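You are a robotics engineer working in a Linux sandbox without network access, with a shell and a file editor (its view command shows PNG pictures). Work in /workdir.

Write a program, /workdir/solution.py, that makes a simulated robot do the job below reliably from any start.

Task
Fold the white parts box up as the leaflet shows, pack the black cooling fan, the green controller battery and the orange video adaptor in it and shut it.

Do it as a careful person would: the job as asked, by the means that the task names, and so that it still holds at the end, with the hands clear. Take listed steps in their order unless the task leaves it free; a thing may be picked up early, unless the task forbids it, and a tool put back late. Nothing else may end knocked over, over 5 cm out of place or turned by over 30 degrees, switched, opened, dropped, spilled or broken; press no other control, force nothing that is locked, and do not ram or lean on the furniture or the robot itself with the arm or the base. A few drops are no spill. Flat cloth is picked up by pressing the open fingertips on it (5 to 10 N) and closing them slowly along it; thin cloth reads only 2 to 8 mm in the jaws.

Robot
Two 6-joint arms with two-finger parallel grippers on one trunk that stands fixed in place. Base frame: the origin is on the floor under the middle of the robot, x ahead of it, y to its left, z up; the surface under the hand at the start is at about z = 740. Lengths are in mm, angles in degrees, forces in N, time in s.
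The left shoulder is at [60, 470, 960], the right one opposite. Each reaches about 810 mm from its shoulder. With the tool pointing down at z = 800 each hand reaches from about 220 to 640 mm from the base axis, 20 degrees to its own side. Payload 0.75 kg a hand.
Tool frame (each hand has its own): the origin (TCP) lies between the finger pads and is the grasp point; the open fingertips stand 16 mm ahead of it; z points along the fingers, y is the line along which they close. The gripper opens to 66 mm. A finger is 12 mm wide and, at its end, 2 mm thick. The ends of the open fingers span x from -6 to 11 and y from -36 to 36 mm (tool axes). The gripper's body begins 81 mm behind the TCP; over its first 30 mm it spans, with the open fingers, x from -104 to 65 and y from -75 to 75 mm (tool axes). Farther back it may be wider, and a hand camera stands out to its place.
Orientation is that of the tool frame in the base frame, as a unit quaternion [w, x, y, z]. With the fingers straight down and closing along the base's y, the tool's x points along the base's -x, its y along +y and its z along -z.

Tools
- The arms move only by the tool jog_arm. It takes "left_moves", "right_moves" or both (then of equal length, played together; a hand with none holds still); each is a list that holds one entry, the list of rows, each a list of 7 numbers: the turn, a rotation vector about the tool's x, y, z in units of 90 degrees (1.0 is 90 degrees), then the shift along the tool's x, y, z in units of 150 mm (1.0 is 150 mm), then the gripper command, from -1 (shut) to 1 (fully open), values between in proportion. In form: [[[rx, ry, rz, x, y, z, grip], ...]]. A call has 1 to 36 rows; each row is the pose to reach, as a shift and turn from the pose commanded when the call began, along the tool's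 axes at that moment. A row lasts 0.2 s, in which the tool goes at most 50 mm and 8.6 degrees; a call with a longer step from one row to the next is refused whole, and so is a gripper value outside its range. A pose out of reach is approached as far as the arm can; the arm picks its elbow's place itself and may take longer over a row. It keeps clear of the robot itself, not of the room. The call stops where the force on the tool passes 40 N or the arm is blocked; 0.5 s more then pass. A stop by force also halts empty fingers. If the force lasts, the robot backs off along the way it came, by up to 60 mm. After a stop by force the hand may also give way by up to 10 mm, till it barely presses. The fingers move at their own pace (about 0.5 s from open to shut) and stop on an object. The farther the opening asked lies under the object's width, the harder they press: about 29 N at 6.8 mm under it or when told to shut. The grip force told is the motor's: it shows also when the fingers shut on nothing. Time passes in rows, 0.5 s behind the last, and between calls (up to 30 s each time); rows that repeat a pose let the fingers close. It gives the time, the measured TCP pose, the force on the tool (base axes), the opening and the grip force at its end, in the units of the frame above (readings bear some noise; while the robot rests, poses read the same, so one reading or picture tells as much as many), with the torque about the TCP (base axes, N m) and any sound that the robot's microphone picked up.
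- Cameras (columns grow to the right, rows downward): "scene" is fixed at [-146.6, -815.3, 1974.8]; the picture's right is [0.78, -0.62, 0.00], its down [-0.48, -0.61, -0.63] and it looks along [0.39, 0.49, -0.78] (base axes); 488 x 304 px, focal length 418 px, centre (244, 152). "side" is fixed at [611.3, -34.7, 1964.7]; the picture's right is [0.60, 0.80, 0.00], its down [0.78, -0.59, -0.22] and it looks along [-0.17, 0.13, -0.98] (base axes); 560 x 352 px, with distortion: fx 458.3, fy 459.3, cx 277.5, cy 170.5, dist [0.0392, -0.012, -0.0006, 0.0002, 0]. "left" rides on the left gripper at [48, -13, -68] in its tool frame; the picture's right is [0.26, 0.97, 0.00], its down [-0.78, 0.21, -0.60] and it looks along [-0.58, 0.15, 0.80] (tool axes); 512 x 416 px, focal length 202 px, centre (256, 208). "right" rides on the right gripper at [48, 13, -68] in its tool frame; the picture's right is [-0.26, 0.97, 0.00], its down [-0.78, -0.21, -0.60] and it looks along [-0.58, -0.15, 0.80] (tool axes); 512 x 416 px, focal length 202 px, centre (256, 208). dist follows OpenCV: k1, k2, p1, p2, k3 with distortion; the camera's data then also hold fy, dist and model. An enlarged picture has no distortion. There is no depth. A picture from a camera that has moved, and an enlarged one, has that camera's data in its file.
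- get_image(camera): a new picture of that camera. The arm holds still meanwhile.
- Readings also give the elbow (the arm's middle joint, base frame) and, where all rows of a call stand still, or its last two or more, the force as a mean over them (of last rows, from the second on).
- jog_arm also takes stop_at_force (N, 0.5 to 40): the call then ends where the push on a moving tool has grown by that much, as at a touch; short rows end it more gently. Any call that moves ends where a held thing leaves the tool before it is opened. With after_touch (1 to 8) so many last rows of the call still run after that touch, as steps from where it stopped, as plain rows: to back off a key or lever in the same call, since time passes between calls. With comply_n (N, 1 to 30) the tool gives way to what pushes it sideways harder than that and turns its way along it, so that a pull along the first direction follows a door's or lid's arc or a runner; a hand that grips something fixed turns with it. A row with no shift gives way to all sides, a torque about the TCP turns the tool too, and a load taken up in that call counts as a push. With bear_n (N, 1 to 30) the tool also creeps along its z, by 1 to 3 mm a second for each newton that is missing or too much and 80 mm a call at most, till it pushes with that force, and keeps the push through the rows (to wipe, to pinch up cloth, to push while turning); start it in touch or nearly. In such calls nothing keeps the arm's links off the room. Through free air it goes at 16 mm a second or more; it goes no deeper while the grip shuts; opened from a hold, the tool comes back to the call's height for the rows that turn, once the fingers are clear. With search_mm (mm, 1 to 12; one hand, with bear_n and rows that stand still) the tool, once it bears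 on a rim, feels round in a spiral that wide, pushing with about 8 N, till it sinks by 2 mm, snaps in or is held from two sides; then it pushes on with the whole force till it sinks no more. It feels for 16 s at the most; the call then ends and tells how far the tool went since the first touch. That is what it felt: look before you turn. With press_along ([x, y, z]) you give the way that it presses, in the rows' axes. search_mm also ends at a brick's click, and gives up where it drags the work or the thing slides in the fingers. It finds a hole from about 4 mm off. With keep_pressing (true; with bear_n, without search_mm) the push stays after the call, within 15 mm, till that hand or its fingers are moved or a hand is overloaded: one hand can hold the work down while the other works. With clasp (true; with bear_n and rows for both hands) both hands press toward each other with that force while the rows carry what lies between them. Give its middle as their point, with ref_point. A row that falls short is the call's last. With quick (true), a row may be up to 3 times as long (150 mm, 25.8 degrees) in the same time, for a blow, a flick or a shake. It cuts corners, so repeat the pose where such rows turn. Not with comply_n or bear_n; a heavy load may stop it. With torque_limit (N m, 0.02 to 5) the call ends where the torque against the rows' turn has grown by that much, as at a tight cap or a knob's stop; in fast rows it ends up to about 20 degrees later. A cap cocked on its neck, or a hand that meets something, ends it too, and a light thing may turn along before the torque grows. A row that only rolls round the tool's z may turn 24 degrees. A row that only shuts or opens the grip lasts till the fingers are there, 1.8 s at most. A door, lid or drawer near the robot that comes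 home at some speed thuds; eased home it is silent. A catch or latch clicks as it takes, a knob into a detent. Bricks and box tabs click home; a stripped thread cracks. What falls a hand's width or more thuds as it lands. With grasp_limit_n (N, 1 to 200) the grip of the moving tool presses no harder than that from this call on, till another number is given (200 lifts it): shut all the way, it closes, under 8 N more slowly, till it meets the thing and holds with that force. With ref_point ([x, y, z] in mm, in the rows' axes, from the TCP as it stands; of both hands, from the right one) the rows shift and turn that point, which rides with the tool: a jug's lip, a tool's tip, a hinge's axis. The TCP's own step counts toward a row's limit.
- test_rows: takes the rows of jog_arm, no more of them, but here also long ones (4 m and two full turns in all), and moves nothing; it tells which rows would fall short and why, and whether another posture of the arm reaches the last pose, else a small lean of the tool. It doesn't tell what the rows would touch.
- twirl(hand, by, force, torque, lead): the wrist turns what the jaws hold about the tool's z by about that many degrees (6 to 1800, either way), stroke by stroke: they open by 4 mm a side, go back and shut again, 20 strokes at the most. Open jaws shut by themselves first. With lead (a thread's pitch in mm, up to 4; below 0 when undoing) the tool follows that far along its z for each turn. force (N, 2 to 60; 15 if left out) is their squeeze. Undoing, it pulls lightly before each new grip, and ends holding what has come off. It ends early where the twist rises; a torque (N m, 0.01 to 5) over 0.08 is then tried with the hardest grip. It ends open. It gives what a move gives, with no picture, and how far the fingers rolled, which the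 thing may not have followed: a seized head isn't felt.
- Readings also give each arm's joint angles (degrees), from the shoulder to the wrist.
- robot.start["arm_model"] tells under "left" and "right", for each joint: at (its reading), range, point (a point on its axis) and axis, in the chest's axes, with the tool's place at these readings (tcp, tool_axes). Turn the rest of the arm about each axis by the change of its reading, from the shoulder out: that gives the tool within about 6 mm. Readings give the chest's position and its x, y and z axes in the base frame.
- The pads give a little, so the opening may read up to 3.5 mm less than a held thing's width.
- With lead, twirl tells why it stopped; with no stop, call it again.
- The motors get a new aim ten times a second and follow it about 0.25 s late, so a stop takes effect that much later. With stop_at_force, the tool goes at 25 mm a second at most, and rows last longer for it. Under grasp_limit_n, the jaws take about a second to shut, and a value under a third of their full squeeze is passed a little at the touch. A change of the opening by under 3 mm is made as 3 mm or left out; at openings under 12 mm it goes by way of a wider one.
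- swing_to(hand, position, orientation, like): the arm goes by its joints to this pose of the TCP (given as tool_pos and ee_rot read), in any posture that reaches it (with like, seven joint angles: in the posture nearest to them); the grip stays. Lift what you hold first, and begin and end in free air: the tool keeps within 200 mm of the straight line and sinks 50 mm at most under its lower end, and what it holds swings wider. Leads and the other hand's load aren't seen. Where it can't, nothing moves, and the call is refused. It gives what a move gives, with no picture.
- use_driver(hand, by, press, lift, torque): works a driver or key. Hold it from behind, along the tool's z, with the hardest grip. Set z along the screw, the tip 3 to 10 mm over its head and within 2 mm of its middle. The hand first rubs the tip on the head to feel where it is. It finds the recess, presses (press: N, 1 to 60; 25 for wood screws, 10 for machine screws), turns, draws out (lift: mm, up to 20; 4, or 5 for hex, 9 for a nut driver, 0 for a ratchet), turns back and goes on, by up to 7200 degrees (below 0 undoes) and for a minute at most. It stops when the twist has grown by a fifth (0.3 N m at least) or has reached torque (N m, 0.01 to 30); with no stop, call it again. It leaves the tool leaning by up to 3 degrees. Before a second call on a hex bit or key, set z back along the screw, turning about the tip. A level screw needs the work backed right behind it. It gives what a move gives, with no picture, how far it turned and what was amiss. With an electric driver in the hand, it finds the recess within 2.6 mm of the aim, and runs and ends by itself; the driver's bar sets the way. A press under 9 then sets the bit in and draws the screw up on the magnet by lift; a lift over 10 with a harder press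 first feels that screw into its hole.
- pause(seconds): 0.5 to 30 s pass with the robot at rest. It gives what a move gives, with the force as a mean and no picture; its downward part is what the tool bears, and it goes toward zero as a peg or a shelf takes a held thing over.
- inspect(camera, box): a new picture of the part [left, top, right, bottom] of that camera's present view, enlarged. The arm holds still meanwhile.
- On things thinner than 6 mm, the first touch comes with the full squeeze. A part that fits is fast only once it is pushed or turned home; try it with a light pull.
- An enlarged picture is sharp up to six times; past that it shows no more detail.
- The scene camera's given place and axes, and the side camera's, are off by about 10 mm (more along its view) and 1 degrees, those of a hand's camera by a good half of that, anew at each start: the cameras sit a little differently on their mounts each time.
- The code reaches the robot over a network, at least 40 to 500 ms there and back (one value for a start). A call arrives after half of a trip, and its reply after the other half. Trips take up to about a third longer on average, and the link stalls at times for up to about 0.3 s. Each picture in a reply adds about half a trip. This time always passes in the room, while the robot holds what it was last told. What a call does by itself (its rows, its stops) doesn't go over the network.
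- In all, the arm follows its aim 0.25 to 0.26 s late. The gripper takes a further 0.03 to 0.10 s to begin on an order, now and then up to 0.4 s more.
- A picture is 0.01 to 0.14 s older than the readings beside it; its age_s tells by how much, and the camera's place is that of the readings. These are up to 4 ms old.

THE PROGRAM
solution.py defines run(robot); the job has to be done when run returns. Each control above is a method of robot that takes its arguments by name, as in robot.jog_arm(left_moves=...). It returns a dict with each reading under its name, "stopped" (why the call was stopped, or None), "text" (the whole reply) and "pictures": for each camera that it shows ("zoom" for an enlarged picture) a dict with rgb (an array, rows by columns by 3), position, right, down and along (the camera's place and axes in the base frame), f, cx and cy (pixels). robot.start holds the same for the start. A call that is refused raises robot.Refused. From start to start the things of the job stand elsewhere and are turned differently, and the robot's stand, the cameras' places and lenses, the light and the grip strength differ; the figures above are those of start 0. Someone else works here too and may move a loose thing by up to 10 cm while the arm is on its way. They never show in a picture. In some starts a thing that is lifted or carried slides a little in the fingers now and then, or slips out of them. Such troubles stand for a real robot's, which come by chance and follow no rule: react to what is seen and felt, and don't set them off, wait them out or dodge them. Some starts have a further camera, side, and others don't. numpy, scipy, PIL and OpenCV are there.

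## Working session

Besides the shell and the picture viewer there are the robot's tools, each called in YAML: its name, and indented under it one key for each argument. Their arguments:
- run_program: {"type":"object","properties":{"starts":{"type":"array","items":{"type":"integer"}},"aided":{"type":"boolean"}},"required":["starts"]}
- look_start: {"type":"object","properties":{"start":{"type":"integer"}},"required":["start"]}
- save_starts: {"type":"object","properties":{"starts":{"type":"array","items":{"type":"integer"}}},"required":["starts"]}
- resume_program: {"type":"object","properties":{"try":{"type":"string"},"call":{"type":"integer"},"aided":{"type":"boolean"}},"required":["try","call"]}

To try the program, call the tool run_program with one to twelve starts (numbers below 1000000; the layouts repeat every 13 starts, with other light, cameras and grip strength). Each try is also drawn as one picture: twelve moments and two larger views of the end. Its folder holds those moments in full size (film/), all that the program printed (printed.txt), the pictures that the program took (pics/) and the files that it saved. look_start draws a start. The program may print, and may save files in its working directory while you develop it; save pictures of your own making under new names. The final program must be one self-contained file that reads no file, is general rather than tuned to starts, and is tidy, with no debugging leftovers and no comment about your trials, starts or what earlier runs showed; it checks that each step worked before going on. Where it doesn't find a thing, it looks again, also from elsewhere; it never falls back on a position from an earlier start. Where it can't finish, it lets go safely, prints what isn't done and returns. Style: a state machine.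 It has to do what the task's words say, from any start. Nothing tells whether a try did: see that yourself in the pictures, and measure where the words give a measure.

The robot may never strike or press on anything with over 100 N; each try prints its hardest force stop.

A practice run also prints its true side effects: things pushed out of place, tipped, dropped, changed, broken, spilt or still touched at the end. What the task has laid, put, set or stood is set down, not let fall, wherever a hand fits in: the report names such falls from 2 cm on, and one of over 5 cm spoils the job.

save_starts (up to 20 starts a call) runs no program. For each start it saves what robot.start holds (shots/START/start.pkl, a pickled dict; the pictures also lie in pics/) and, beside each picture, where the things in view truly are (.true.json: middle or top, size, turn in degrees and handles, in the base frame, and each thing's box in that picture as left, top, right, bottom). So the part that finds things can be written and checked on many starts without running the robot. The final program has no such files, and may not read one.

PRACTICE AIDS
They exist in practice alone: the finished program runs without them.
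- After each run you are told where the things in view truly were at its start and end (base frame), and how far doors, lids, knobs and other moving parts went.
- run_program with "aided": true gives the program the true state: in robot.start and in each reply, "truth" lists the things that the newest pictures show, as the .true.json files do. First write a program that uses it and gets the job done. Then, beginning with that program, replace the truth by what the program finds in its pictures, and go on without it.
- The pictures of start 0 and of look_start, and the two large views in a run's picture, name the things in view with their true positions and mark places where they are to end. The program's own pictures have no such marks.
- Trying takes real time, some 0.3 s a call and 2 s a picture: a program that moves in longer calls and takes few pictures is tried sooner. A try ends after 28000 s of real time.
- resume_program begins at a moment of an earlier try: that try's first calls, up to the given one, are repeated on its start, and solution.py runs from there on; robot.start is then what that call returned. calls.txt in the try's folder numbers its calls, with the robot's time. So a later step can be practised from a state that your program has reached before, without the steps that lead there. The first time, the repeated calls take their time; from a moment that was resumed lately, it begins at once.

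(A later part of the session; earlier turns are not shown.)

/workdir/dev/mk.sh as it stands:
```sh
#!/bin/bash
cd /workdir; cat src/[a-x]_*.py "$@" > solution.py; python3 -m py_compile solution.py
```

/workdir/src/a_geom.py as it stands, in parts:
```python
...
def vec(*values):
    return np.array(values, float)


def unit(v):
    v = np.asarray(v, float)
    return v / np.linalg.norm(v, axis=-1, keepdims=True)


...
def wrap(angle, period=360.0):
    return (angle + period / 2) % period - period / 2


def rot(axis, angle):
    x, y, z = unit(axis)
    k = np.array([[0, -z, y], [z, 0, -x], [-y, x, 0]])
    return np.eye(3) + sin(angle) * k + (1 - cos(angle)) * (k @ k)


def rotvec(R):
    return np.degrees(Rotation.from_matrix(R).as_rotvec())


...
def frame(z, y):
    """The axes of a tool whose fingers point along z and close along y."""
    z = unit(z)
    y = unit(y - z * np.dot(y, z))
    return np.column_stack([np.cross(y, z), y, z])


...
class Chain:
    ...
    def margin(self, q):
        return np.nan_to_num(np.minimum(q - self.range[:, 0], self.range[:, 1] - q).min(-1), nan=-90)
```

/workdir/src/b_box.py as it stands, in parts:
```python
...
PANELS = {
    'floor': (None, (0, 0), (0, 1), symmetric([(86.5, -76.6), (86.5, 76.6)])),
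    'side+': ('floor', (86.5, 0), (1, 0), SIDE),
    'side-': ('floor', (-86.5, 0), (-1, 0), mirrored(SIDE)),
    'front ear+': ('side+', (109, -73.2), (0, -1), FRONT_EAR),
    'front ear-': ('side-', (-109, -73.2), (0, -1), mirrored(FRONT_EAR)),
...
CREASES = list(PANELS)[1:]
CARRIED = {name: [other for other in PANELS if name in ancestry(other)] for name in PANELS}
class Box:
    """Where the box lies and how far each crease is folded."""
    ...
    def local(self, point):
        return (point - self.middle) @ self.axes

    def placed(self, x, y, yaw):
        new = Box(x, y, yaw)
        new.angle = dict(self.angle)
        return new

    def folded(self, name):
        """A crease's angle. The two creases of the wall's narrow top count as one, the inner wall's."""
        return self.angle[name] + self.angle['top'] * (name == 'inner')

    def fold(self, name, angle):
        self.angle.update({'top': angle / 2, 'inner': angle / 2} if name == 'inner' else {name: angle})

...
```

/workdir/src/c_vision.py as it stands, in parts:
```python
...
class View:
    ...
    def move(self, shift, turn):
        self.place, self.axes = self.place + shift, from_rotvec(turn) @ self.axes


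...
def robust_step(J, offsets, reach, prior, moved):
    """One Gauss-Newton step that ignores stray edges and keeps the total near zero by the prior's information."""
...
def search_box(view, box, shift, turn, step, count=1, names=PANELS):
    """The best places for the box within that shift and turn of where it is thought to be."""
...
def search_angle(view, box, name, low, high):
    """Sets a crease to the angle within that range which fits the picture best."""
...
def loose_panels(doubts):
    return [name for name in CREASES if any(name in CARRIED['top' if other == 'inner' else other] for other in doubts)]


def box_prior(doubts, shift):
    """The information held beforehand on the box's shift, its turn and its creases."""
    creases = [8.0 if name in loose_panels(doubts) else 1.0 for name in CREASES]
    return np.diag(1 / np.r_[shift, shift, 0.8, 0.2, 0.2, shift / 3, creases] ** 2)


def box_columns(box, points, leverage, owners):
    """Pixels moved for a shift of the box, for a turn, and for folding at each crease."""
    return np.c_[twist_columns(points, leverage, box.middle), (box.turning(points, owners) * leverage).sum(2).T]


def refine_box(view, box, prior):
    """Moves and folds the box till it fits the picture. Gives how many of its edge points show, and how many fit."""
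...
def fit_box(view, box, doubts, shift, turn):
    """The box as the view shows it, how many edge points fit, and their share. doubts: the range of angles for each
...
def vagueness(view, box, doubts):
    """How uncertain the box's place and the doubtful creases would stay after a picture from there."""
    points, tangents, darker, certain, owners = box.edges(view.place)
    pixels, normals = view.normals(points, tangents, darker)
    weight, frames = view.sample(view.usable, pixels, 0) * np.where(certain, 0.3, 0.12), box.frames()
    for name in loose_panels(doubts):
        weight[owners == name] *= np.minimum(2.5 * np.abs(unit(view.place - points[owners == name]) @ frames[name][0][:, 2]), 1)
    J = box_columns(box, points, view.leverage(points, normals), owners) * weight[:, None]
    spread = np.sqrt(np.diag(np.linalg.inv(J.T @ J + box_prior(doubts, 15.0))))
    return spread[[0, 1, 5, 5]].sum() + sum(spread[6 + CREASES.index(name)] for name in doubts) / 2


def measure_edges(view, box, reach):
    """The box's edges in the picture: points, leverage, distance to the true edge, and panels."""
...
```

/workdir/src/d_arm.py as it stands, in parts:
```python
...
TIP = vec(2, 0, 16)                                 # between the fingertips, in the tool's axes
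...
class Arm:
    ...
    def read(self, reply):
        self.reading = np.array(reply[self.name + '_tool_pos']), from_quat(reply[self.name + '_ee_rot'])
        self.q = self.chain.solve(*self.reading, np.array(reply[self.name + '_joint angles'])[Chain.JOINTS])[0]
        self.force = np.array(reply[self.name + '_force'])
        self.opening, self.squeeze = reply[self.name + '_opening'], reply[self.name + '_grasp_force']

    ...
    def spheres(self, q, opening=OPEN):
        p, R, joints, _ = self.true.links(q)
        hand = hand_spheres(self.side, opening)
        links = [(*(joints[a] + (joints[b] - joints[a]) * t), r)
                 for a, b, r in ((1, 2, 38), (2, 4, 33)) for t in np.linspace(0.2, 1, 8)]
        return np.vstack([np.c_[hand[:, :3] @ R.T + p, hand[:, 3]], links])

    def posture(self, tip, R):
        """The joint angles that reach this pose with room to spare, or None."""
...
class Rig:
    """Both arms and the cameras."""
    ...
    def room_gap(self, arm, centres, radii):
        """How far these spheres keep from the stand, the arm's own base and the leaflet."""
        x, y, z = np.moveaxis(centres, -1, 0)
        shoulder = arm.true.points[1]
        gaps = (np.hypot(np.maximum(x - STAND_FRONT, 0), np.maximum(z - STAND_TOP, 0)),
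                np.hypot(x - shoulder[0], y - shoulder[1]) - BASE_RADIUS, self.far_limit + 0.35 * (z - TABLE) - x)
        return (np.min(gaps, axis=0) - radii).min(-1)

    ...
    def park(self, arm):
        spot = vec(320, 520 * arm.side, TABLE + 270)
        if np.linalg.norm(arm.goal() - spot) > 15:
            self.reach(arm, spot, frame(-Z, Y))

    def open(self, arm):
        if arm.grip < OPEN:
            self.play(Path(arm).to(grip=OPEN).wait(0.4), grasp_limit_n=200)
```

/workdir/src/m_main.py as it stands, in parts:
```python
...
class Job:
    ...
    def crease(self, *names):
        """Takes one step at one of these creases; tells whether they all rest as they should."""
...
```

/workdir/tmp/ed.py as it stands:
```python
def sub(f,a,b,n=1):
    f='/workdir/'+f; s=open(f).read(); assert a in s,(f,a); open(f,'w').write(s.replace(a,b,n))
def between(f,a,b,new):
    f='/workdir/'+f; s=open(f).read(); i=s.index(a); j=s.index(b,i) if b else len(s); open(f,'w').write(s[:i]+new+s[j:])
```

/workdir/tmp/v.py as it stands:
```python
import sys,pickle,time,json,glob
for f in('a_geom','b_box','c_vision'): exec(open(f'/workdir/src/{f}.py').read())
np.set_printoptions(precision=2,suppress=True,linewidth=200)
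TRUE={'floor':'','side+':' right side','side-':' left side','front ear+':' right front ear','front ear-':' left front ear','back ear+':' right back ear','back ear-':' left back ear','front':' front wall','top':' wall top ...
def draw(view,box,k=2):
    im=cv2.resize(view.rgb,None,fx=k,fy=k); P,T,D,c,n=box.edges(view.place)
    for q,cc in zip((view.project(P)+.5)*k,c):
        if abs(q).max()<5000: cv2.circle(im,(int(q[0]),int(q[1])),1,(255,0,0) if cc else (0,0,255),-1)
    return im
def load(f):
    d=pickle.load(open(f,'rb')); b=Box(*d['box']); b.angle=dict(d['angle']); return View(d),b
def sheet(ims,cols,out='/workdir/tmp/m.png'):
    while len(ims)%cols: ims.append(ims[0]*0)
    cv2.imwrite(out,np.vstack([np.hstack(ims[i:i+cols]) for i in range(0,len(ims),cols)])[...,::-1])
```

```bash
cd /workdir; cat > tmp/t14.py <<'E'
exec(open('/workdir/tmp/v.py').read())
pat=sys.argv[1] if len(sys.argv)>1 else '083_*'
bad=[];N=0;t0=time.time()
for f in sorted(glob.glob(f'/workdir/runs/{pat}/v*.pkl')):
    d=pickle.load(open(f,'rb'))
    if 'guess' not in d or not d['search'][0]: continue
    v,t=load(f); g=Box(*d['guess'][0]); g.angle=dict(d['guess'][1]); doubts=d['doubts']
    b,count,share=fit_box(v,g,doubts,*d['search']); N+=1
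    dd=t.local(b.middle)[:2]; dy=wrap(b.yaw-t.yaw); da={n:b.folded(n)-t.folded(n) for n in CREASES if n!='top'}
    off=np.linalg.norm(dd)>5 or abs(dy)>2.5 or max(map(abs,da.values()))>7
    if off or share<0.7:
        P,L,O,own=measure_edges(v,b,2)
        per={n:(int((own==n).sum()),round(float(np.mean(np.abs(O[own==n])<1)),1)) for n in PANELS if (own==n).sum()>5 and (np.mean(np.abs(O[own==n])<1)<0.55 or abs(da.get(n,0))>7)}
        print(f[18:-4],count,f'{share:.2f}',dd.round(),round(dy),{n:(round(t.folded(n)),round(x)) for n,x in da.items() if abs(x)>7},per)
print(N,time.time()-t0)
E
OMP_NUM_THREADS=1 python3 tmp/t14.py | cut -c1-330
```

```text
start0/v0167 335 0.82 [ 1. -0.] 0 {'side-': (70, -26)} {'side-': (10, 0.5), 'front ear-': (18, 0.3), 'back ear+': (33, 0.5), 'back ear-': (26, 0.1), 'lid': (8, 0.5)}
start0/v0187 292 0.60 [ 1. -0.] 1 {'side+': (64, 13)} {'side+': (110, 0.3), 'front ear+': (44, 0.4), 'back ear+': (63, 0.2), 'front': (22, 0.5), 'wing+': (9, 0.0)}
start0/v0218 300 0.58 [0. 0.] 1 {'side+': (79, -9)} {'side+': (66, 0.3), 'side-': (110, 0.3), 'front ear+': (12, 0.0), 'front ear-': (31, 0.4), 'wing-': (21, 0.5)}
start0/v0237 79 0.14 [-34. -15.] 15 {'side-': (79, -10), 'front ear-': (15, -21)} {'floor': (38, 0.2), 'side+': (67, 0.0), 'side-': (107, 0.0), 'front ear-': (48, 0.2), 'back ear+': (50, 0.4), 'back ear-': (48, 0.1), 'inner': (55, 0.1), 'back': (10, 0.0), 'lid': (10, 0.1), 'wing+': (40, 0.3), 'wing-': (40, 0.0), 'flap': (50, 0.2
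start0/v0239 56 0.11 [-38. -21.] 17 {'side-': (79, -11), 'front ear-': (15, 48)} {'floor': (43, 0.3), 'side+': (66, 0.1), 'side-': (110, 0.0), 'front ear-': (59, 0.2), 'back ear+': (61, 0.3), 'back ear-': (52, 0.0), 'inner': (53, 0.2), 'back': (22, 0.0), 'wing+': (26, 0.0), 'wing-': (13, 0.0), 'flap': (20, 0.0)}
start0/v0336 477 0.71 [ 2. -0.] 0 {'front': (12, -10)} {'front': (18, 0.1), 'inner': (135, 0.3)}
start0/v0364 231 0.46 [ 2. -7.] 1 {'front': (23, 9)} {'floor': (43, 0.2), 'side-': (47, 0.3), 'front ear+': (15, 0.0), 'front ear-': (47, 0.0), 'back ear+': (36, 0.2), 'back ear-': (56, 0.0), 'top': (22, 0.0), 'inner': (109, 0.5), 'wing-': (11, 0.1)}
start0/v0403 95 0.20 [ 22. -22.] 0 {'side+': (79, -9), 'front': (90, 17)} {'side+': (71, 0.2), 'side-': (107, 0.0), 'front ear+': (37, 0.2), 'front ear-': (33, 0.0), 'back ear+': (38, 0.1), 'back ear-': (34, 0.1), 'front': (24, 0.0), 'top': (44, 0.0), 'back': (12, 0.0)}
start0/v0405 311 0.54 [-0. -7.] 0 {'back ear+': (81, 7), 'inner': (179, -8)} {'side-': (107, 0.5), 'back ear+': (56, 0.4), 'back ear-': (56, 0.2), 'front': (7, 0.0), 'top': (35, 0.0), 'inner': (98, 0.8), 'lid': (7, 0.1), 'wing+': (40, 0.4)}
start0/v0407 185 0.37 [  0. -30.] 0 {'front ear+': (90, -8), 'front ear-': (90, -26), 'back ear+': (81, -18), 'back ear-': (76, 29), 'inner': (179, -17)} {'side+': (105, 0.5), 'front ear-': (12, 0.0), 'back ear+': (63, 0.1), 'back ear-': (45, 0.0), 'front': (20, 0.0), 'top': (31, 0.0), 'inner': (84, 0.3), 'back': (8, 0.4), 'wing
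start0/v0409 342 0.70 [1. 2.] 0 {'front ear+': (90, 17), 'front ear-': (90, 11), 'back ear-': (76, -24), 'inner': (179, -9)} {'side+': (104, 0.5), 'front ear+': (42, 0.2), 'front ear-': (38, 0.3), 'front': (20, 0.5), 'inner': (74, 0.9), 'wing+': (21, 0.5)}
start0/v0425 261 0.71 [-1.  2.] 1 {'wing+': (23, -8)} {'side+': (64, 0.5), 'lid': (9, 0.4), 'wing+': (44, 0.5)}
start0/v0496 358 0.78 [-1. -1.] 0 {'wing-': (68, -26)} {'front ear-': (10, 0.1), 'back ear-': (51, 0.5), 'lid': (7, 0.3), 'wing-': (15, 0.3)}
start0/v0669 428 0.81 [-1.  1.] 0 {'flap': (45, 8)} {'side-': (34, 0.5), 'flap': (88, 0.9)}
start0/v0687 432 0.81 [-2. -0.] 0 {'flap': (45, 10)} {'back ear-': (56, 0.5), 'top': (16, 0.4), 'flap': (10, 0.7)}
start1/v0132 91 0.28 [-43.  -5.] -1 {'side-': (63, -20)} {'floor': (44, 0.1), 'side+': (6, 0.0), 'side-': (72, 0.5), 'front ear-': (11, 0.5), 'back ear+': (33, 0.3), 'back ear-': (33, 0.3), 'front': (11, 0.0), 'back': (24, 0.3), 'lid': (7, 0.3), 'wing+': (38, 0.1), 'wing-': (33, 0.0), 'flap': (10, 0.1)}
start1/v0199 245 0.74 [ 2. -0.] 0 {'side+': (71, -27)} {'side+': (35, 0.4), 'front ear+': (24, 0.2), 'back ear+': (24, 0.2), 'back ear-': (22, 0.3)}
start1/v0219 283 0.61 [ 1. -0.] 0 {'side+': (65, 15), 'back ear+': (78, 22)} {'side+': (110, 0.3), 'front ear+': (19, 0.5), 'back ear+': (63, 0.2), 'wing+': (21, 0.5)}
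start1/v0250 332 0.67 [1. 1.] -1 {'side+': (81, -10)} {'floor': (43, 0.5), 'side+': (94, 0.3), 'side-': (57, 0.1), 'front ear+': (44, 0.3), 'back ear+': (56, 0.4), 'inner': (23, 0.4), 'wing-': (35, 0.3), 'flap': (20, 0.3)}
start1/v0268 41 0.08 [-88. -20.] 25 {'side-': (77, -10), 'front ear-': (17, -27)} {'floor': (44, 0.1), 'side+': (74, 0.1), 'side-': (72, 0.0), 'front ear+': (57, 0.0), 'front ear-': (6, 0.0), 'back ear+': (48, 0.3), 'back ear-': (51, 0.0), 'front': (24, 0.1), 'inner': (37, 0.1), 'lid': (6, 0.0), 'wing+': (27, 0.3), 'wing-': (8, 
start1/v0345 437 0.76 [2. 1.] 0 {'front': (21, -14), 'inner': (76, 13)} {'front': (8, 0.1), 'top': (39, 0.1), 'inner': (132, 0.7)}
start1/v0367 297 0.68 [2. 0.] -1 {} {'side+': (78, 0.3), 'back ear+': (26, 0.2)}
start1/v0378 105 0.23 [  3. -54.] -1 {'front': (34, 25), 'inner': (74, 13)} {'side+': (75, 0.3), 'side-': (106, 0.4), 'front ear+': (19, 0.0), 'front ear-': (13, 0.0), 'back ear-': (56, 0.1), 'inner': (135, 0.1), 'wing-': (40, 0.2)}
start1/v0380 71 0.16 [  4. -67.] 3 {'front': (34, 25), 'inner': (74, 14)} {'side+': (102, 0.5), 'side-': (23, 0.2), 'front ear+': (12, 0.0), 'front ear-': (34, 0.0), 'back ear+': (63, 0.1), 'front': (10, 0.0), 'top': (43, 0.0), 'inner': (128, 0.1), 'wing+': (34, 0.1)}
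start1/v0382 100 0.26 [  6. -57.] 0 {'side+': (71, 21), 'side-': (72, -31), 'front ear+': (76, -8), 'front ear-': (75, 21), 'back ear+': (77, -16), 'back ear-': (76, -25), 'front': (34, 40), 'inner': (74, 7)} {'side+': (37, 0.4), 'side-': (65, 0.4), 'front ear-': (18, 0.0), 'back ear+': (10, 0.0), 'back ear-': (43, 0.4), 'front'
start1/v0384 48 0.14 [  5. -61.] -9 {'side+': (71, 9), 'side-': (72, 14), 'front ear+': (76, 10), 'front ear-': (75, 13), 'back ear+': (77, -13), 'back ear-': (76, -25), 'front': (34, 43), 'inner': (74, 9)} {'side+': (53, 0.3), 'front ear+': (9, 0.0), 'back ear+': (43, 0.2), 'front': (55, 0.0), 'top': (41, 0.0), 'inner': (82, 0.
start1/v0386 66 0.16 [  9. -62.] 5 {'side+': (71, -22), 'front ear+': (76, 20), 'front ear-': (75, -13), 'back ear+': (77, -29), 'back ear-': (76, -23), 'front': (34, 45), 'inner': (74, -14)} {'floor': (12, 0.1), 'side+': (63, 0.4), 'side-': (53, 0.2), 'front ear-': (47, 0.0), 'back ear+': (43, 0.5), 'back ear-': (24, 0.0), 'fro
start1/v0408 120 0.24 [  7. -53.] 1 {'front ear-': (70, 7), 'front': (24, 21), 'inner': (76, 23)} {'side-': (110, 0.5), 'front ear-': (24, 0.0), 'back ear+': (51, 0.2), 'back ear-': (56, 0.2), 'front': (17, 0.0), 'inner': (100, 0.1), 'lid': (10, 0.2), 'wing+': (40, 0.3), 'wing-': (40, 0.1), 'flap': (32, 0.0)}
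start2/v0074 98 0.30 [ -1. -50.] -1 {} {'floor': (44, 0.2), 'front ear+': (35, 0.0), 'front ear-': (9, 0.1), 'back ear+': (17, 0.5), 'back ear-': (17, 0.1), 'front': (21, 0.1), 'back': (24, 0.0), 'lid': (10, 0.1), 'wing+': (40, 0.1), 'wing-': (11, 0.0), 'flap': (50, 0.4)}
start2/v0115 262 0.70 [ 1. -7.] 0 {} {'front ear+': (23, 0.5), 'front ear-': (35, 0.5), 'inner': (36, 0.2), 'wing+': (15, 0.0), 'flap': (50, 0.5)}
start2/v0127 195 0.57 [-1. -6.] 0 {} {'floor': (44, 0.4), 'side-': (38, 0.5), 'front ear-': (10, 0.5), 'back ear+': (33, 0.5), 'back ear-': (33, 0.5), 'front': (18, 0.1), 'inner': (7, 0.0), 'lid': (7, 0.3), 'wing+': (40, 0.5), 'flap': (22, 0.0)}
start2/v0139 181 0.61 [ 1. -8.] -1 {} {'floor': (43, 0.4), 'front': (24, 0.4), 'inner': (53, 0.2), 'wing-': (40, 0.5)}
start2/v0151 231 0.66 [-0. -9.] 0 {} {'back ear+': (33, 0.5), 'front': (24, 0.5), 'inner': (53, 0.2)}
110 74.38909983634949
```

```bash
cd /workdir; cp -r src old/src_083; python3 - <<'E'
exec(open('tmp/ed.py').read())
between('src/c_vision.py','def refine_box(','def vagueness(','''class Fit:
    """A box, moved and folded till it fits the picture, and how well it does."""

    def __init__(self, view, box, doubts):
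        view, prior = copy.copy(view), box_prior(doubts, 4.0)
        moved = np.zeros(len(prior))
        for reach in (4, 3, 2, 2):
            points, leverage, offsets, self.owners = measure_edges(view, box, reach)
            step = robust_step(box_columns(box, points, leverage, self.owners), offsets, reach, prior, moved)[0]
            moved += step
            box.middle[:2], box.yaw = box.middle[:2] + step[:2], box.yaw + step[5]
            for name, change in zip(CREASES, step[6:]):
                box.angle[name] += change
            tilt = -vec(*step[3:5], 0)
            view.move(np.cross(np.radians(tilt), view.place - box.middle) - Z * step[2], tilt)
        self.box, self.fitting = box, np.abs(offsets) < 1.0
        self.count = self.fitting.sum()
        self.share, self.score = self.count / max(len(offsets), 1), 3 * self.count - len(offsets)

    def shows(self, name):
        """Whether the picture bears out the angle of that crease."""
        fitting = self.fitting[np.isin(self.owners, CARRIED[name])]
        return fitting.sum() >= max(20, 0.62 * len(fitting))


def best_fit(fits):
    return max(fits, key=lambda fit: fit.score)


def fit_box(view, box, doubts, shift, turn):
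    """The box as the view shows it, within that shift and turn of where it is thought to be. doubts: the range of
    angles for each crease that has been worked on."""
    steady, fits = [name for name in PANELS if name not in loose_panels(doubts)], []
    for guess in search_box(view, box, shift, turn, 4 if shift < 50 else 8, 3 if shift < 50 else 6, steady):
        guess = search_box(view, guess, min(shift, 5), min(turn, 1.5), 1.5, 1, steady)[0]
        for name, limits in list(doubts.items()) * min(2, len(doubts)):
            search_angle(view, guess, name, *limits)
        fits.append(Fit(view, guess, doubts))
    return best_fit(fits)


def recognise_box(view, box, doubts):
    """Fits the box to the view: farther off if it does not fit nearby, and with other angles where a panel does not."""
    fit = fit_box(view, box, doubts, 28, 9)
    if fit.share < 0.75 or fit.count < 150:
        fit = best_fit([fit, fit_box(view, box, doubts, 130, 33)])
    for name in CREASES * 2:
        worked = name in doubts or name != 'top' and box.folded(name) > 8
        if worked and fit.share > 0.35 and not fit.shows(name):
            trial = fit.box.placed(*fit.box.place)
            search_angle(view, trial, name, -6, 182 if name == 'inner' else 100)
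            if abs(trial.folded(name) - fit.box.folded(name)) > 3:
                trial = Fit(view, trial, [name, *doubts])
                fit = trial if trial.score > fit.score + 12 else fit
    return fit


''')
E
cat > tmp/t14.py <<'E'
exec(open('/workdir/tmp/v.py').read())
pat=sys.argv[1] if len(sys.argv)>1 else '083_*'
bad=[];N=0;t0=time.time();S=[];seen=[]
for f in sorted(glob.glob(f'/workdir/runs/{pat}/v*.pkl')):
    d=pickle.load(open(f,'rb'))
    if 'guess' not in d or not d['search'][0]: continue
    v,t=load(f); g=Box(*d['guess'][0]); g.angle=dict(d['guess'][1]); doubts=d['doubts']
    if 'front' in doubts and doubts.get('inner')==(70,110): doubts['inner']=(66,86); g.fold('inner',76)
    F=recognise_box(v,g,doubts); N+=1; b=F.box
    dd=t.local(b.middle)[:2]; dy=wrap(b.yaw-t.yaw); da={n:b.folded(n)-t.folded(n) for n in CREASES if n!='top'}
    off=np.linalg.norm(dd)>5 or abs(dy)>2.5 or max(map(abs,da.values()))>7
    ns=[n for n in doubts if not F.shows(n)]
    if not off: S.append(F.share); seen.append(not ns)
    if off or F.share<0.7 or ns:
        print(f[18:-4],'OFF' if off else 'ok',F.count,f'{F.share:.2f}',dd.round(),round(dy),{n:(round(t.folded(n)),round(x)) for n,x in da.items() if abs(x)>7},'unseen',ns)
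print(N,time.time()-t0,np.percentile(S,[0,5,25,50]),np.mean(seen))
E
OMP_NUM_THREADS=1 python3 tmp/t14.py | cut -c1-230
```

```text
start0/v0218 OFF 339 0.65 [-3. -0.] 1 {'side+': (79, -7)} unseen []
start0/v0227 OFF 488 0.92 [1. 1.] 0 {'back ear-': (78, -84)} unseen []
start0/v0336 OFF 487 0.80 [ 2. -0.] 0 {'front': (12, -10), 'inner': (100, 10)} unseen []
start0/v0375 OFF 281 0.85 [ 2. -0.] 0 {'side-': (77, -59)} unseen []
start0/v0403 OFF 115 0.25 [108.  19.] -3 {'side+': (79, -11), 'side-': (89, -10)} unseen ['front', 'inner', 'side+', 'side-']
start0/v0405 ok 388 0.64 [-0. -0.] 0 {} unseen ['inner', 'side-']
start0/v0407 OFF 194 0.43 [  0. -33.] 0 {'front ear+': (90, -8), 'front ear-': (90, -26), 'back ear+': (81, -78), 'back ear-': (76, -69), 'inner': (179, -20)} unseen ['side+', 'side-', 'front ear+', 'front ear-', 'back ear+', 'bac
start0/v0409 OFF 357 0.71 [1. 2.] 0 {'front ear+': (90, 12), 'front ear-': (90, 11), 'back ear-': (76, -24), 'inner': (179, -8)} unseen ['front ear+', 'front ear-', 'back ear-']
start0/v0425 OFF 261 0.71 [-1.  2.] 1 {'wing+': (23, -8)} unseen ['wing+']
start0/v0455 OFF 462 0.79 [-1.  1.] 0 {'front ear-': (90, -12)} unseen []
start0/v0496 OFF 404 0.79 [-2. -1.] 0 {'front ear-': (90, -71)} unseen []
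start0/v0563 OFF 536 0.83 [-1.  1.] 0 {'flap': (35, 31)} unseen []
start0/v0591 OFF 616 0.83 [-3.  1.] 0 {'front ear+': (90, -40)} unseen []
start0/v0615 OFF 459 0.77 [-1.  2.] 0 {'front ear-': (90, -91)} unseen []
start0/v0669 OFF 428 0.81 [-1.  1.] 0 {'flap': (45, 8)} unseen []
start0/v0687 OFF 432 0.81 [-2. -0.] 0 {'flap': (45, 10)} unseen []
start1/v0236 ok 343 0.81 [3. 2.] 0 {} unseen ['back ear-']
start1/v0259 ok 385 0.79 [2. 2.] -1 {} unseen ['front ear+']
start1/v0276 OFF 357 0.87 [1. 0.] -1 {'back ear+': (78, -84)} unseen []
start1/v0345 OFF 444 0.83 [2. 1.] 0 {'front': (21, -9), 'inner': (76, 8)} unseen []
start1/v0367 OFF 305 0.61 [3. 1.] -1 {'front ear+': (78, -44), 'front ear-': (77, -83), 'front': (59, -28)} unseen ['front', 'inner']
start1/v0378 OFF 399 0.76 [3. 1.] 0 {'inner': (74, -12)} unseen ['inner']
start1/v0380 OFF 360 0.79 [2. 1.] 0 {'front': (34, -21), 'inner': (74, 32)} unseen ['inner']
start1/v0382 OFF 100 0.26 [  6. -57.] 0 {'side+': (71, 21), 'side-': (72, -31), 'front ear+': (76, -8), 'front ear-': (75, 21), 'back ear+': (77, -16), 'back ear-': (76, -25), 'front': (34, 40), 'inner': (74, 7)} unseen ['side+', 
start1/v0384 OFF 48 0.14 [  5. -61.] -9 {'side+': (71, 9), 'side-': (72, 14), 'front ear+': (76, 10), 'front ear-': (75, 13), 'back ear+': (77, -13), 'back ear-': (76, -25), 'front': (34, 43), 'inner': (74, 9)} unseen ['side+', 's
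start1/v0386 OFF 66 0.16 [  9. -62.] 5 {'side+': (71, -22), 'front ear+': (76, 20), 'front ear-': (75, -13), 'back ear+': (77, -29), 'back ear-': (76, -23), 'front': (34, 45), 'inner': (74, -14)} unseen ['side+', 'side-', 'front e
start1/v0397 OFF 458 0.83 [3. 0.] 0 {'back ear-': (76, -82)} unseen []
start1/v0408 OFF 454 0.86 [3. 2.] 0 {'front': (24, -12)} unseen []
start1/v0414 OFF 343 0.80 [3. 1.] 0 {'back ear-': (76, -82)} unseen []
110 184.35261511802673 [0.64 0.77 0.82 0.85] 0.9642857142857143
```

```bash
cd /workdir; cat > tmp/t12.py <<'E'
exec(open('/workdir/tmp/v.py').read())
ims=[]
for n in sys.argv[1:]:
    v,b=load(f'/workdir/runs/{n}.pkl')
    F=Fit(v,b,{}); print(n,F.count,round(F.share,2),{k:(int((F.owners==k).sum()),round(F.fitting[F.owners==k].mean(),1)) for k in PANELS if (F.owners==k).sum()>8 and F.fitting[F.owners==k].mean()<0.65})
    ims.append(draw(v,F.box,1.5)[:480])
sheet(ims,2)
E
python3 tmp/t12.py 083_start0/v0218 083_start0/v0336 083_start0/v0403 083_start0/v0409 083_start1/v0345 083_start1/v0367
```

```text
083_start0/v0218 446 0.85 {'wing+': (30, np.float64(0.6)), 'wing-': (21, np.float64(0.4))}
083_start0/v0336 499 0.82 {'front': (14, np.float64(0.1))}
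083_start0/v0403 223 0.66 {'floor': (17, np.float64(0.5)), 'side+': (69, np.float64(0.5)), 'side-': (70, np.float64(0.6)), 'front ear+': (14, np.float64(0.0))}
083_start0/v0409 358 0.78 {'floor': (22, np.float64(0.6)), 'front ear-': (12, np.float64(0.2)), 'front': (20, np.float64(0.6)), 'wing+': (21, np.float64(0.5))}
083_start1/v0345 447 0.83 {'side-': (11, np.float64(0.6)), 'front': (9, np.float64(0.4))}
083_start1/v0367 407 0.92 {'front ear-': (13, np.float64(0.4))}
```

View /workdir/tmp/m.png

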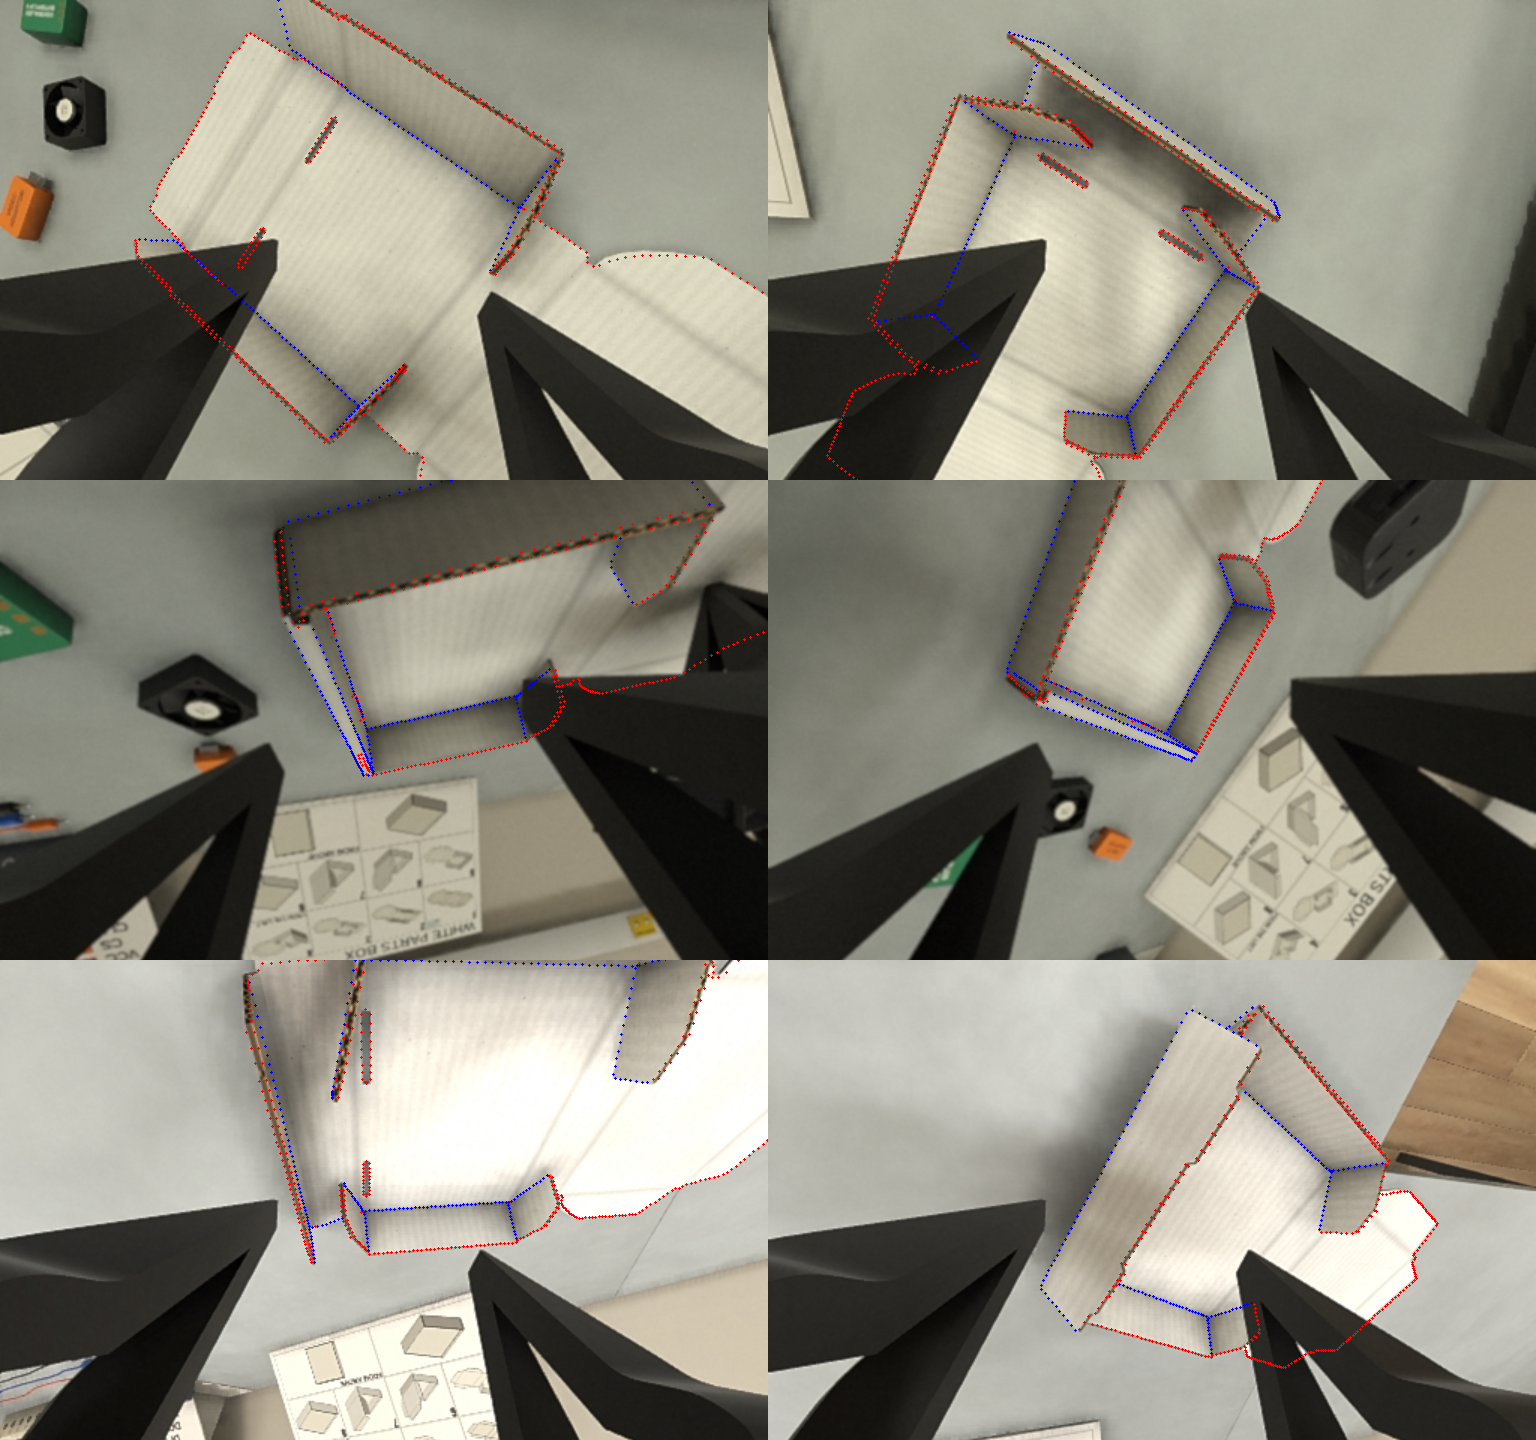

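```bash
cd /workdir; python3 - <<'E'
exec(open('tmp/ed.py').read())
sub('src/c_vision.py','''def box_prior(doubts, shift):
    """The information held beforehand on the box's shift, its turn and its creases."""
    creases = [8.0 if name in loose_panels(doubts) else 1.0 for name in CREASES]''','''def box_prior(box, doubts, shift):
    """The information held beforehand on the box's shift, its turn and its creases."""
    creases = [8.0 if name in doubts else 2.5 if box.angle[name] > 8 else 1.0 for name in CREASES]''')
sub('src/c_vision.py','box_prior(doubts, 4.0)','box_prior(box, doubts, 4.0)')
sub('src/c_vision.py','box_prior(doubts, 15.0)','box_prior(box, doubts, 15.0)')
sub('src/c_vision.py','for reach in (4, 3, 2, 2):\n            points, leverage, offsets, self','for reach in (5, 4, 3, 2, 2):\n            points, leverage, offsets, self')
between('src/c_vision.py','def fit_box(','def vagueness(','''def fit_box(view, box, doubts, shift, turn):
    """The box as the view shows it, within that shift and turn of where it is thought to be. doubts: the range of
    angles for each crease that has been worked on."""
    steady, fits = [name for name in PANELS if name not in loose_panels(doubts)], []
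    for names in [PANELS] + [steady] * bool(doubts):
        for guess in search_box(view, box, shift, turn, 4 if shift < 50 else 8, 2 if shift < 50 else 4, names):
            guess = search_box(view, guess, min(shift, 5), min(turn, 1.5), 1.5, 1, names)[0]
            if doubts and names is PANELS:
                fits.append(Fit(view, guess.placed(*guess.place), doubts))
            for name, limits in list(doubts.items()) * min(2, len(doubts)):
                search_angle(view, guess, name, *limits)
            fits.append(Fit(view, guess, doubts))
    return best_fit(fits)


def recognise_box(view, box, doubts):
    """Fits the box to the view: farther off if it does not fit nearby, and with other angles where a panel does not."""
    fit = fit_box(view, box, doubts, 28, 9)
    if fit.share < 0.75 or fit.count < 150:
        fit = best_fit([fit, fit_box(view, box, doubts, 130, 33)])
    for name in CREASES * 2:
        worked = name in doubts or name != 'top' and box.folded(name) > 8
        if worked and fit.share > 0.35 and not fit.shows(name):
            trial = fit.box.placed(*fit.box.place)
            limits = (-6, 182 if name == 'inner' else 100) if name in doubts else box.folded(name) + vec(-25, 25)
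            search_angle(view, trial, name, *limits)
            if abs(trial.folded(name) - fit.box.folded(name)) > 3:
                trial = Fit(view, trial, [name, *doubts])
                if trial.shows(name) and trial.score > fit.score + 20 and trial.count > fit.count + 12:
                    fit = trial
    return fit


''')
E
OMP_NUM_THREADS=1 python3 tmp/t14.py | cut -c1-230
```

```text
start0/v0187 ok 331 0.76 [ 1. -0.] 1 {} unseen ['back ear+']
start0/v0237 OFF 327 0.64 [ 0. -0.] 0 {'side-': (79, -10), 'front ear-': (15, -16)} unseen ['front ear-']
start0/v0336 OFF 478 0.72 [ 2. -0.] 0 {'front': (12, -10)} unseen ['inner']
start0/v0403 OFF 252 0.76 [1. 2.] 0 {'side+': (79, 9)} unseen []
start0/v0405 ok 418 0.72 [-0.  0.] 0 {} unseen ['side-']
start0/v0407 ok 381 0.82 [0. 1.] 0 {} unseen ['front ear+', 'front ear-', 'back ear-']
start0/v0409 ok 357 0.77 [1. 1.] 0 {} unseen ['front ear+', 'front ear-', 'back ear-']
start0/v0425 ok 268 0.72 [-1.  2.] 1 {} unseen ['wing+']
start0/v0687 OFF 441 0.83 [-2. -0.] 0 {'flap': (45, 8)} unseen []
start1/v0219 ok 294 0.65 [3. 1.] 1 {} unseen []
start1/v0259 ok 398 0.82 [1. 2.] -1 {} unseen ['front ear+']
start1/v0345 OFF 435 0.76 [2. 1.] 0 {'front': (21, -11), 'inner': (76, 11)} unseen ['front']
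start1/v0367 OFF 375 0.90 [3. 1.] -1 {'front ear-': (77, -8)} unseen []
start1/v0378 OFF 252 0.71 [ 3. -1.] 0 {'front': (34, 22), 'inner': (74, 10)} unseen ['inner']
start1/v0380 OFF 220 0.73 [ 2. -0.] 0 {'front': (34, 24)} unseen ['inner']
start1/v0382 OFF 123 0.34 [  5. -43.] 1 {'side+': (71, 21), 'side-': (72, -29), 'front ear+': (76, -20), 'front ear-': (75, 21), 'back ear+': (77, -12), 'back ear-': (76, -17), 'front': (34, 26), 'inner': (74, 12)} unseen ['side+'
start1/v0384 OFF 149 0.57 [  1. -16.] 0 {'front': (34, 18), 'inner': (74, 13)} unseen ['side-', 'front ear+', 'front ear-', 'back ear+', 'back ear-', 'front', 'inner']
start1/v0408 OFF 447 0.84 [3. 2.] 0 {'front': (24, -11)} unseen []
110 209.39400362968445 [0.65 0.76 0.81 0.85] 0.9393939393939394
```

```bash
cd /workdir; cat tmp/dry.py | head -60; grep -h -i "robot's body" runs/083_start0/log.txt | head -2; grep -l "robot's body" runs/*/log.txt runs/*/printed.txt 2>/dev/null | head -20; grep -n "test_rows" dev/*.py | head
```

```text
import glob,os,sys,json,pickle,time,traceback
os.chdir('/workdir/tmp')
exec(''.join(open(f).read() for f in sorted(glob.glob('/workdir/src/[a-w]_*.py'))))
np.set_printoptions(precision=0,suppress=True,linewidth=200)
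NAMES={'fan':'black cooling fan','battery':'green controller battery','adaptor':'orange video adaptor'}
LAY={0:((400,-43,25),(548,32,-80),(495,-71,175))}
OUT=[]
class Fake:
    class Refused(Exception): pass
    def __init__(s,n): s.start=pickle.load(open(f'/workdir/shots/{n}/start.pkl','rb'))
def play(rig,path,**k):
    a=path.arm; o=rig.other(a)
    for q,g,p in path.rows[::2]:
        d=gap(a.spheres(q,g),o.spheres(o.goal_q,o.grip))
        if d<0: OUT.append(f'ARMGAP{d:.0f}'); break
    if path.rows: a.q,a.grip,a.push=path.rows[-1]; a.goal_q=a.q; a.opening=a.grip if a.grip>0 else getattr(rig,'width',2); rig.rows+=len(path.rows); a.force=-a.push; a.command=a.true.pose(a.q)
Rig.play=play; Rig.call=lambda *a,**k:None; Rig.restate=lambda *a:None; Rig.rows=0
Rig.view=lambda rig,arm:arm.foreseen(arm.q)
Rig.note=lambda rig,*a:OUT.append(' '.join(map(str,a))) if a[0]=='MISHAP' else None
def log(rig,tag,arm=None):
    if tag.startswith('---'): OUT.append(tag[4:].replace('left','L').replace('right','R'))
Rig.log=log; Rig.slip=lambda *a:None
def scoop(rig,arm,c,*a): rig.result=(c.name,54 if c.name!='flap' else 36); rig.go(arm,c.at(10,75),c.axes(15))
def fold_over(rig,arm,c,goal,*a): rig.result=(c.name,0.66*(goal-14)); rig.go(arm,c.at(10,75),c.axes(15))
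def fit_box(view,box,doubts,shift,turn):
    b=box.placed(*box.place); r=RIG.__dict__.pop('result',None)
    if r: b.fold(*r)
    return b,200,0.9
def vagueness(view,box,doubts): return 0
def note_items(rig,view): return list(THINGS)
def press(rig,*a): rig.clicks=2
_carry=carry
def carry(rig,name,*a): rig.width=THINGS[name][1]; _carry(rig,name,*a); rig.width=2
_slide=slide_box
def slide_box(rig,hold,place): OUT.append(f"[{hold.arm.name[0].upper()}{'pinch' if hold.how is None else 'push'} {place}]"); _slide(rig,hold,place)
def one(n):
    global RIG
    OUT.clear(); job=Job(Fake(n)); RIG=rig=job.rig; T={}; t0=time.time()
    for f in glob.glob(f'/workdir/shots/{n}/pics/*.true.json'): T.update({t['name']:t for t in json.load(open(f))['things']})
    t=T['white parts box']; rig.box=Box(*t['centre'][:2],t['yaw']); rig.items={k:Item(k,*T[v]['centre'][:2],T[v]['yaw']) for k,v in NAMES.items()}
    for a in rig.arms: a.open_view.usable[:]=1; a.open_view.slope[:]=0
    rig.far_limit=max(620,rig.box.spheres()[:,0].max()+12,*[i.middle[0]+30 for i in rig.items.values()])
    for a in reversed(rig.arms): rig.park(a)
    job.state=job.gather
    try:
        while job.state and job.mishaps<3: job.step()
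        OUT.append('DONE' if not job.state else 'STUCK '+job.state.__name__)
    except Hopeless as e: OUT.append(f'HOPELESS {e}')
    except Exception: OUT.append(traceback.format_exc()[-700:])
    o=[x for i,x in enumerate(OUT) if VERB or not re.match(r'(side|front|back|inner|wing|flap)',x)]
    return f'{n}: {time.time()-t0:.0f}s '+'; '.join(o)
VERB=os.environ.get('V')
if __name__=='__main__':
    from multiprocessing import Pool
    with Pool(2) as p:
        for r in p.imap(one,[int(a) for a in sys.argv[1:]] or range(13)): print(r,flush=True)
   !! #604 left hand out of reach, approached as far as the arm can: row 3 (row 3: the arm would meet the robot's body; short by 10 F[ 0.6 -0.8  4.5] [-3.3 -6.7 18.4]
   !! #622 left hand out of reach, approached as far as the arm can: row 3 (row 3: the arm would meet the robot's body; short by 8. F[ 0.8 -1.4  5. ] [-2.8 -5.4 17.1]
runs/012_start1/log.txt
runs/026_start0/log.txt
runs/026_start12/log.txt
runs/026_start3/log.txt
runs/029_start1/log.txt
runs/083_start0/log.txt
```

```bash
cd /workdir; cat > dev/g2.py <<'E'
def run(robot):
    rig=Rig(robot); rng=np.random.default_rng(1); rows=[]
    for arm in reversed(rig.arms): rig.park(arm)
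    for arm in rig.arms:
        p0,R0=arm.command; n=0
        while n<260:
            tip=vec(rng.uniform(190,330),arm.side*rng.uniform(-50,470),rng.uniform(742,800))
            z=unit(vec(*rng.uniform(-.7,.7,2),-1)); R=frame(z,rot(Z,rng.uniform(0,360))@Y)
            q=arm.posture(tip,R)
            if q is None or arm.true.margin(q)<5 or q[4]<14 or abs(q[5])>150: continue
            s=arm.spheres(q,40)[10:-16]; g=rig.room_gap(arm,s[:,:3],s[:,3])
            if not -12<g<50: continue
            p=tip-R@TIP; n+=1
            r=robot.test_rows(**{arm.name+'_moves':[[[*(rotvec(R0.T@R)/90).tolist(),*((p-p0)@R0/150).tolist(),0.2]]]})
            rows.append((arm.name,tip,R,q,g,r['text']))
    pickle.dump(rows,open('probe.pkl','wb'))
E
dev/mk.sh dev/g2.py
```

```text
(no output)
```

run_program:
  starts: [0]
  aided: true

```text
start 0: the program ran to its end; ended at 36 s after 524 calls; force stops 0; side effects: none; picture: runs/084_start0/film.png
truly, at the start (base frame, mm): white parts box middle [420.0, 224.0, 741.0], turned 10.0 degrees; black cooling fan middle [400.0, -43.0, 748.0], turned 25.0 degrees; white parts box inside top [420.0, 226.0, 743.0], turned 10.0 degrees; green controller battery middle [548.0, 32.0, 748.0], turned -80.0 degrees; orange video adaptor middle [495.0, -71.0, 748.0], turned 175.0 degrees; white parts box left side middle [312.0, 206.0, 741.0], turned to 0.0 degrees (shut 90.0, open 0.0); white parts box left back ear middle [296.0, 303.0, 741.0], turned to 0.0 degrees (shut 90.0, open 0.0); white parts box back wall middle [403.0, 322.0, 741.0], turned to -0.0 degrees (shut 90.0, open 0.0); white parts box left front ear middle [330.0, 106.0, 741.0], turned to -0.0 degrees (shut 90.0, open 0.0); white parts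 box front wall middle [437.0, 126.0, 741.0], turned to -0.0 degrees (shut 90.0, open 0.0); white parts box wall top middle [441.0, 101.0, 741.0], turned to -0.0 degrees (shut 90.0, open 0.0); white parts box inner wall middle [445.0, 76.0, 741.0], turned to 0.0 degrees (shut 90.0, open 0.0); white parts box right side middle [528.0, 242.0, 741.0], turned to 0.0 degrees (shut 90.0, open 0.0); white parts box left lid wing middle [289.0, 401.0, 741.0], turned to 0.0 degrees (shut 90.0, open 0.0); white parts box lid middle [387.0, 415.0, 741.0], turned to 0.0 degrees (shut 90.0, open 0.0); white parts box right back ear middle [511.0, 340.0, 741.0], turned to 0.0 degrees (shut 90.0, open 0.0)
truly, at the end (base frame, mm): white parts box middle [420.0, 224.0, 741.0], turned 10.0 degrees; black cooling fan middle [400.0, -43.0, 748.0], turned 25.0 degrees; white parts box inside top [420.0, 226.0, 743.0], turned 10.0 degrees; green controller battery middle [548.0, 32.0, 748.0], turned -80.0 degrees; orange video adaptor middle [495.0, -71.0, 748.0], turned 175.0 degrees; white parts box lid flap middle [372.0, 503.0, 741.0], turned to 0.0 degrees (shut 90.0, open 0.0); white parts box left lid wing middle [289.0, 401.0, 741.0], turned to 0.0 degrees (shut 90.0, open 0.0); white parts box lid middle [387.0, 415.0, 741.0], turned to 0.0 degrees (shut 90.0, open 0.0); white parts box right lid wing middle [485.0, 434.0, 741.0], turned to 0.0 degrees (shut 90.0, open 0.0); white parts box back wall middle [403.0, 322.0, 741.0], turned to -0.0 degrees (shut 90.0, open 0.0); white parts box left back ear middle [296.0, 303.0, 741.0], turned to 0.0 degrees (shut 90.0, open 0.0); red test plug middle [445.0, -312.0, 745.0], turned 90.0 degrees; green test plug middle [415.0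, -288.0, 745.0], turned 90.0 degrees; white parts box right back ear middle [511.0, 340.0, 741.0], turned to 0.0 degrees (shut 90.0, open 0.0); yellow test plug middle [475.0, -304.0, 745.0], turned 90.0 degrees; white test plug middle [505.0, -296.0, 745.0], turned 90.0 degrees
truly, parts that move: white parts box left side turns from 90 (shut) to 0 (open) degrees: 0 at the start, 0 to 0 on the way, 0 at the end; white parts box left back ear turns from 90 (shut) to 0 (open) degrees: 0 at the start, 0 to 0 on the way, 0 at the end; white parts box back wall turns from 90 (shut) to 0 (open) degrees: -0 at the start, -0 to -0 on the way, -0 at the end; white parts box left front ear turns from 90 (shut) to 0 (open) degrees: -0 at the start, -0 to -0 on the way, -0 at the end; white parts box front wall turns from 90 (shut) to 0 (open) degrees: -0 at the start, -0 to -0 on the way, -0 at the end; white parts box wall top turns from 90 (shut) to 0 (open) degrees: -0 at the start, -0 to -0 on the way, -0 at the end; white parts box inner wall turns from 90 (shut) to 0 (open) degrees: 0 at the start, 0 to 0 on the way, 0 at the end; white parts box right side turns from 90 (shut) to 0 (open) degrees: 0 at the start, 0 to 0 on the way, 0 at the end
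```

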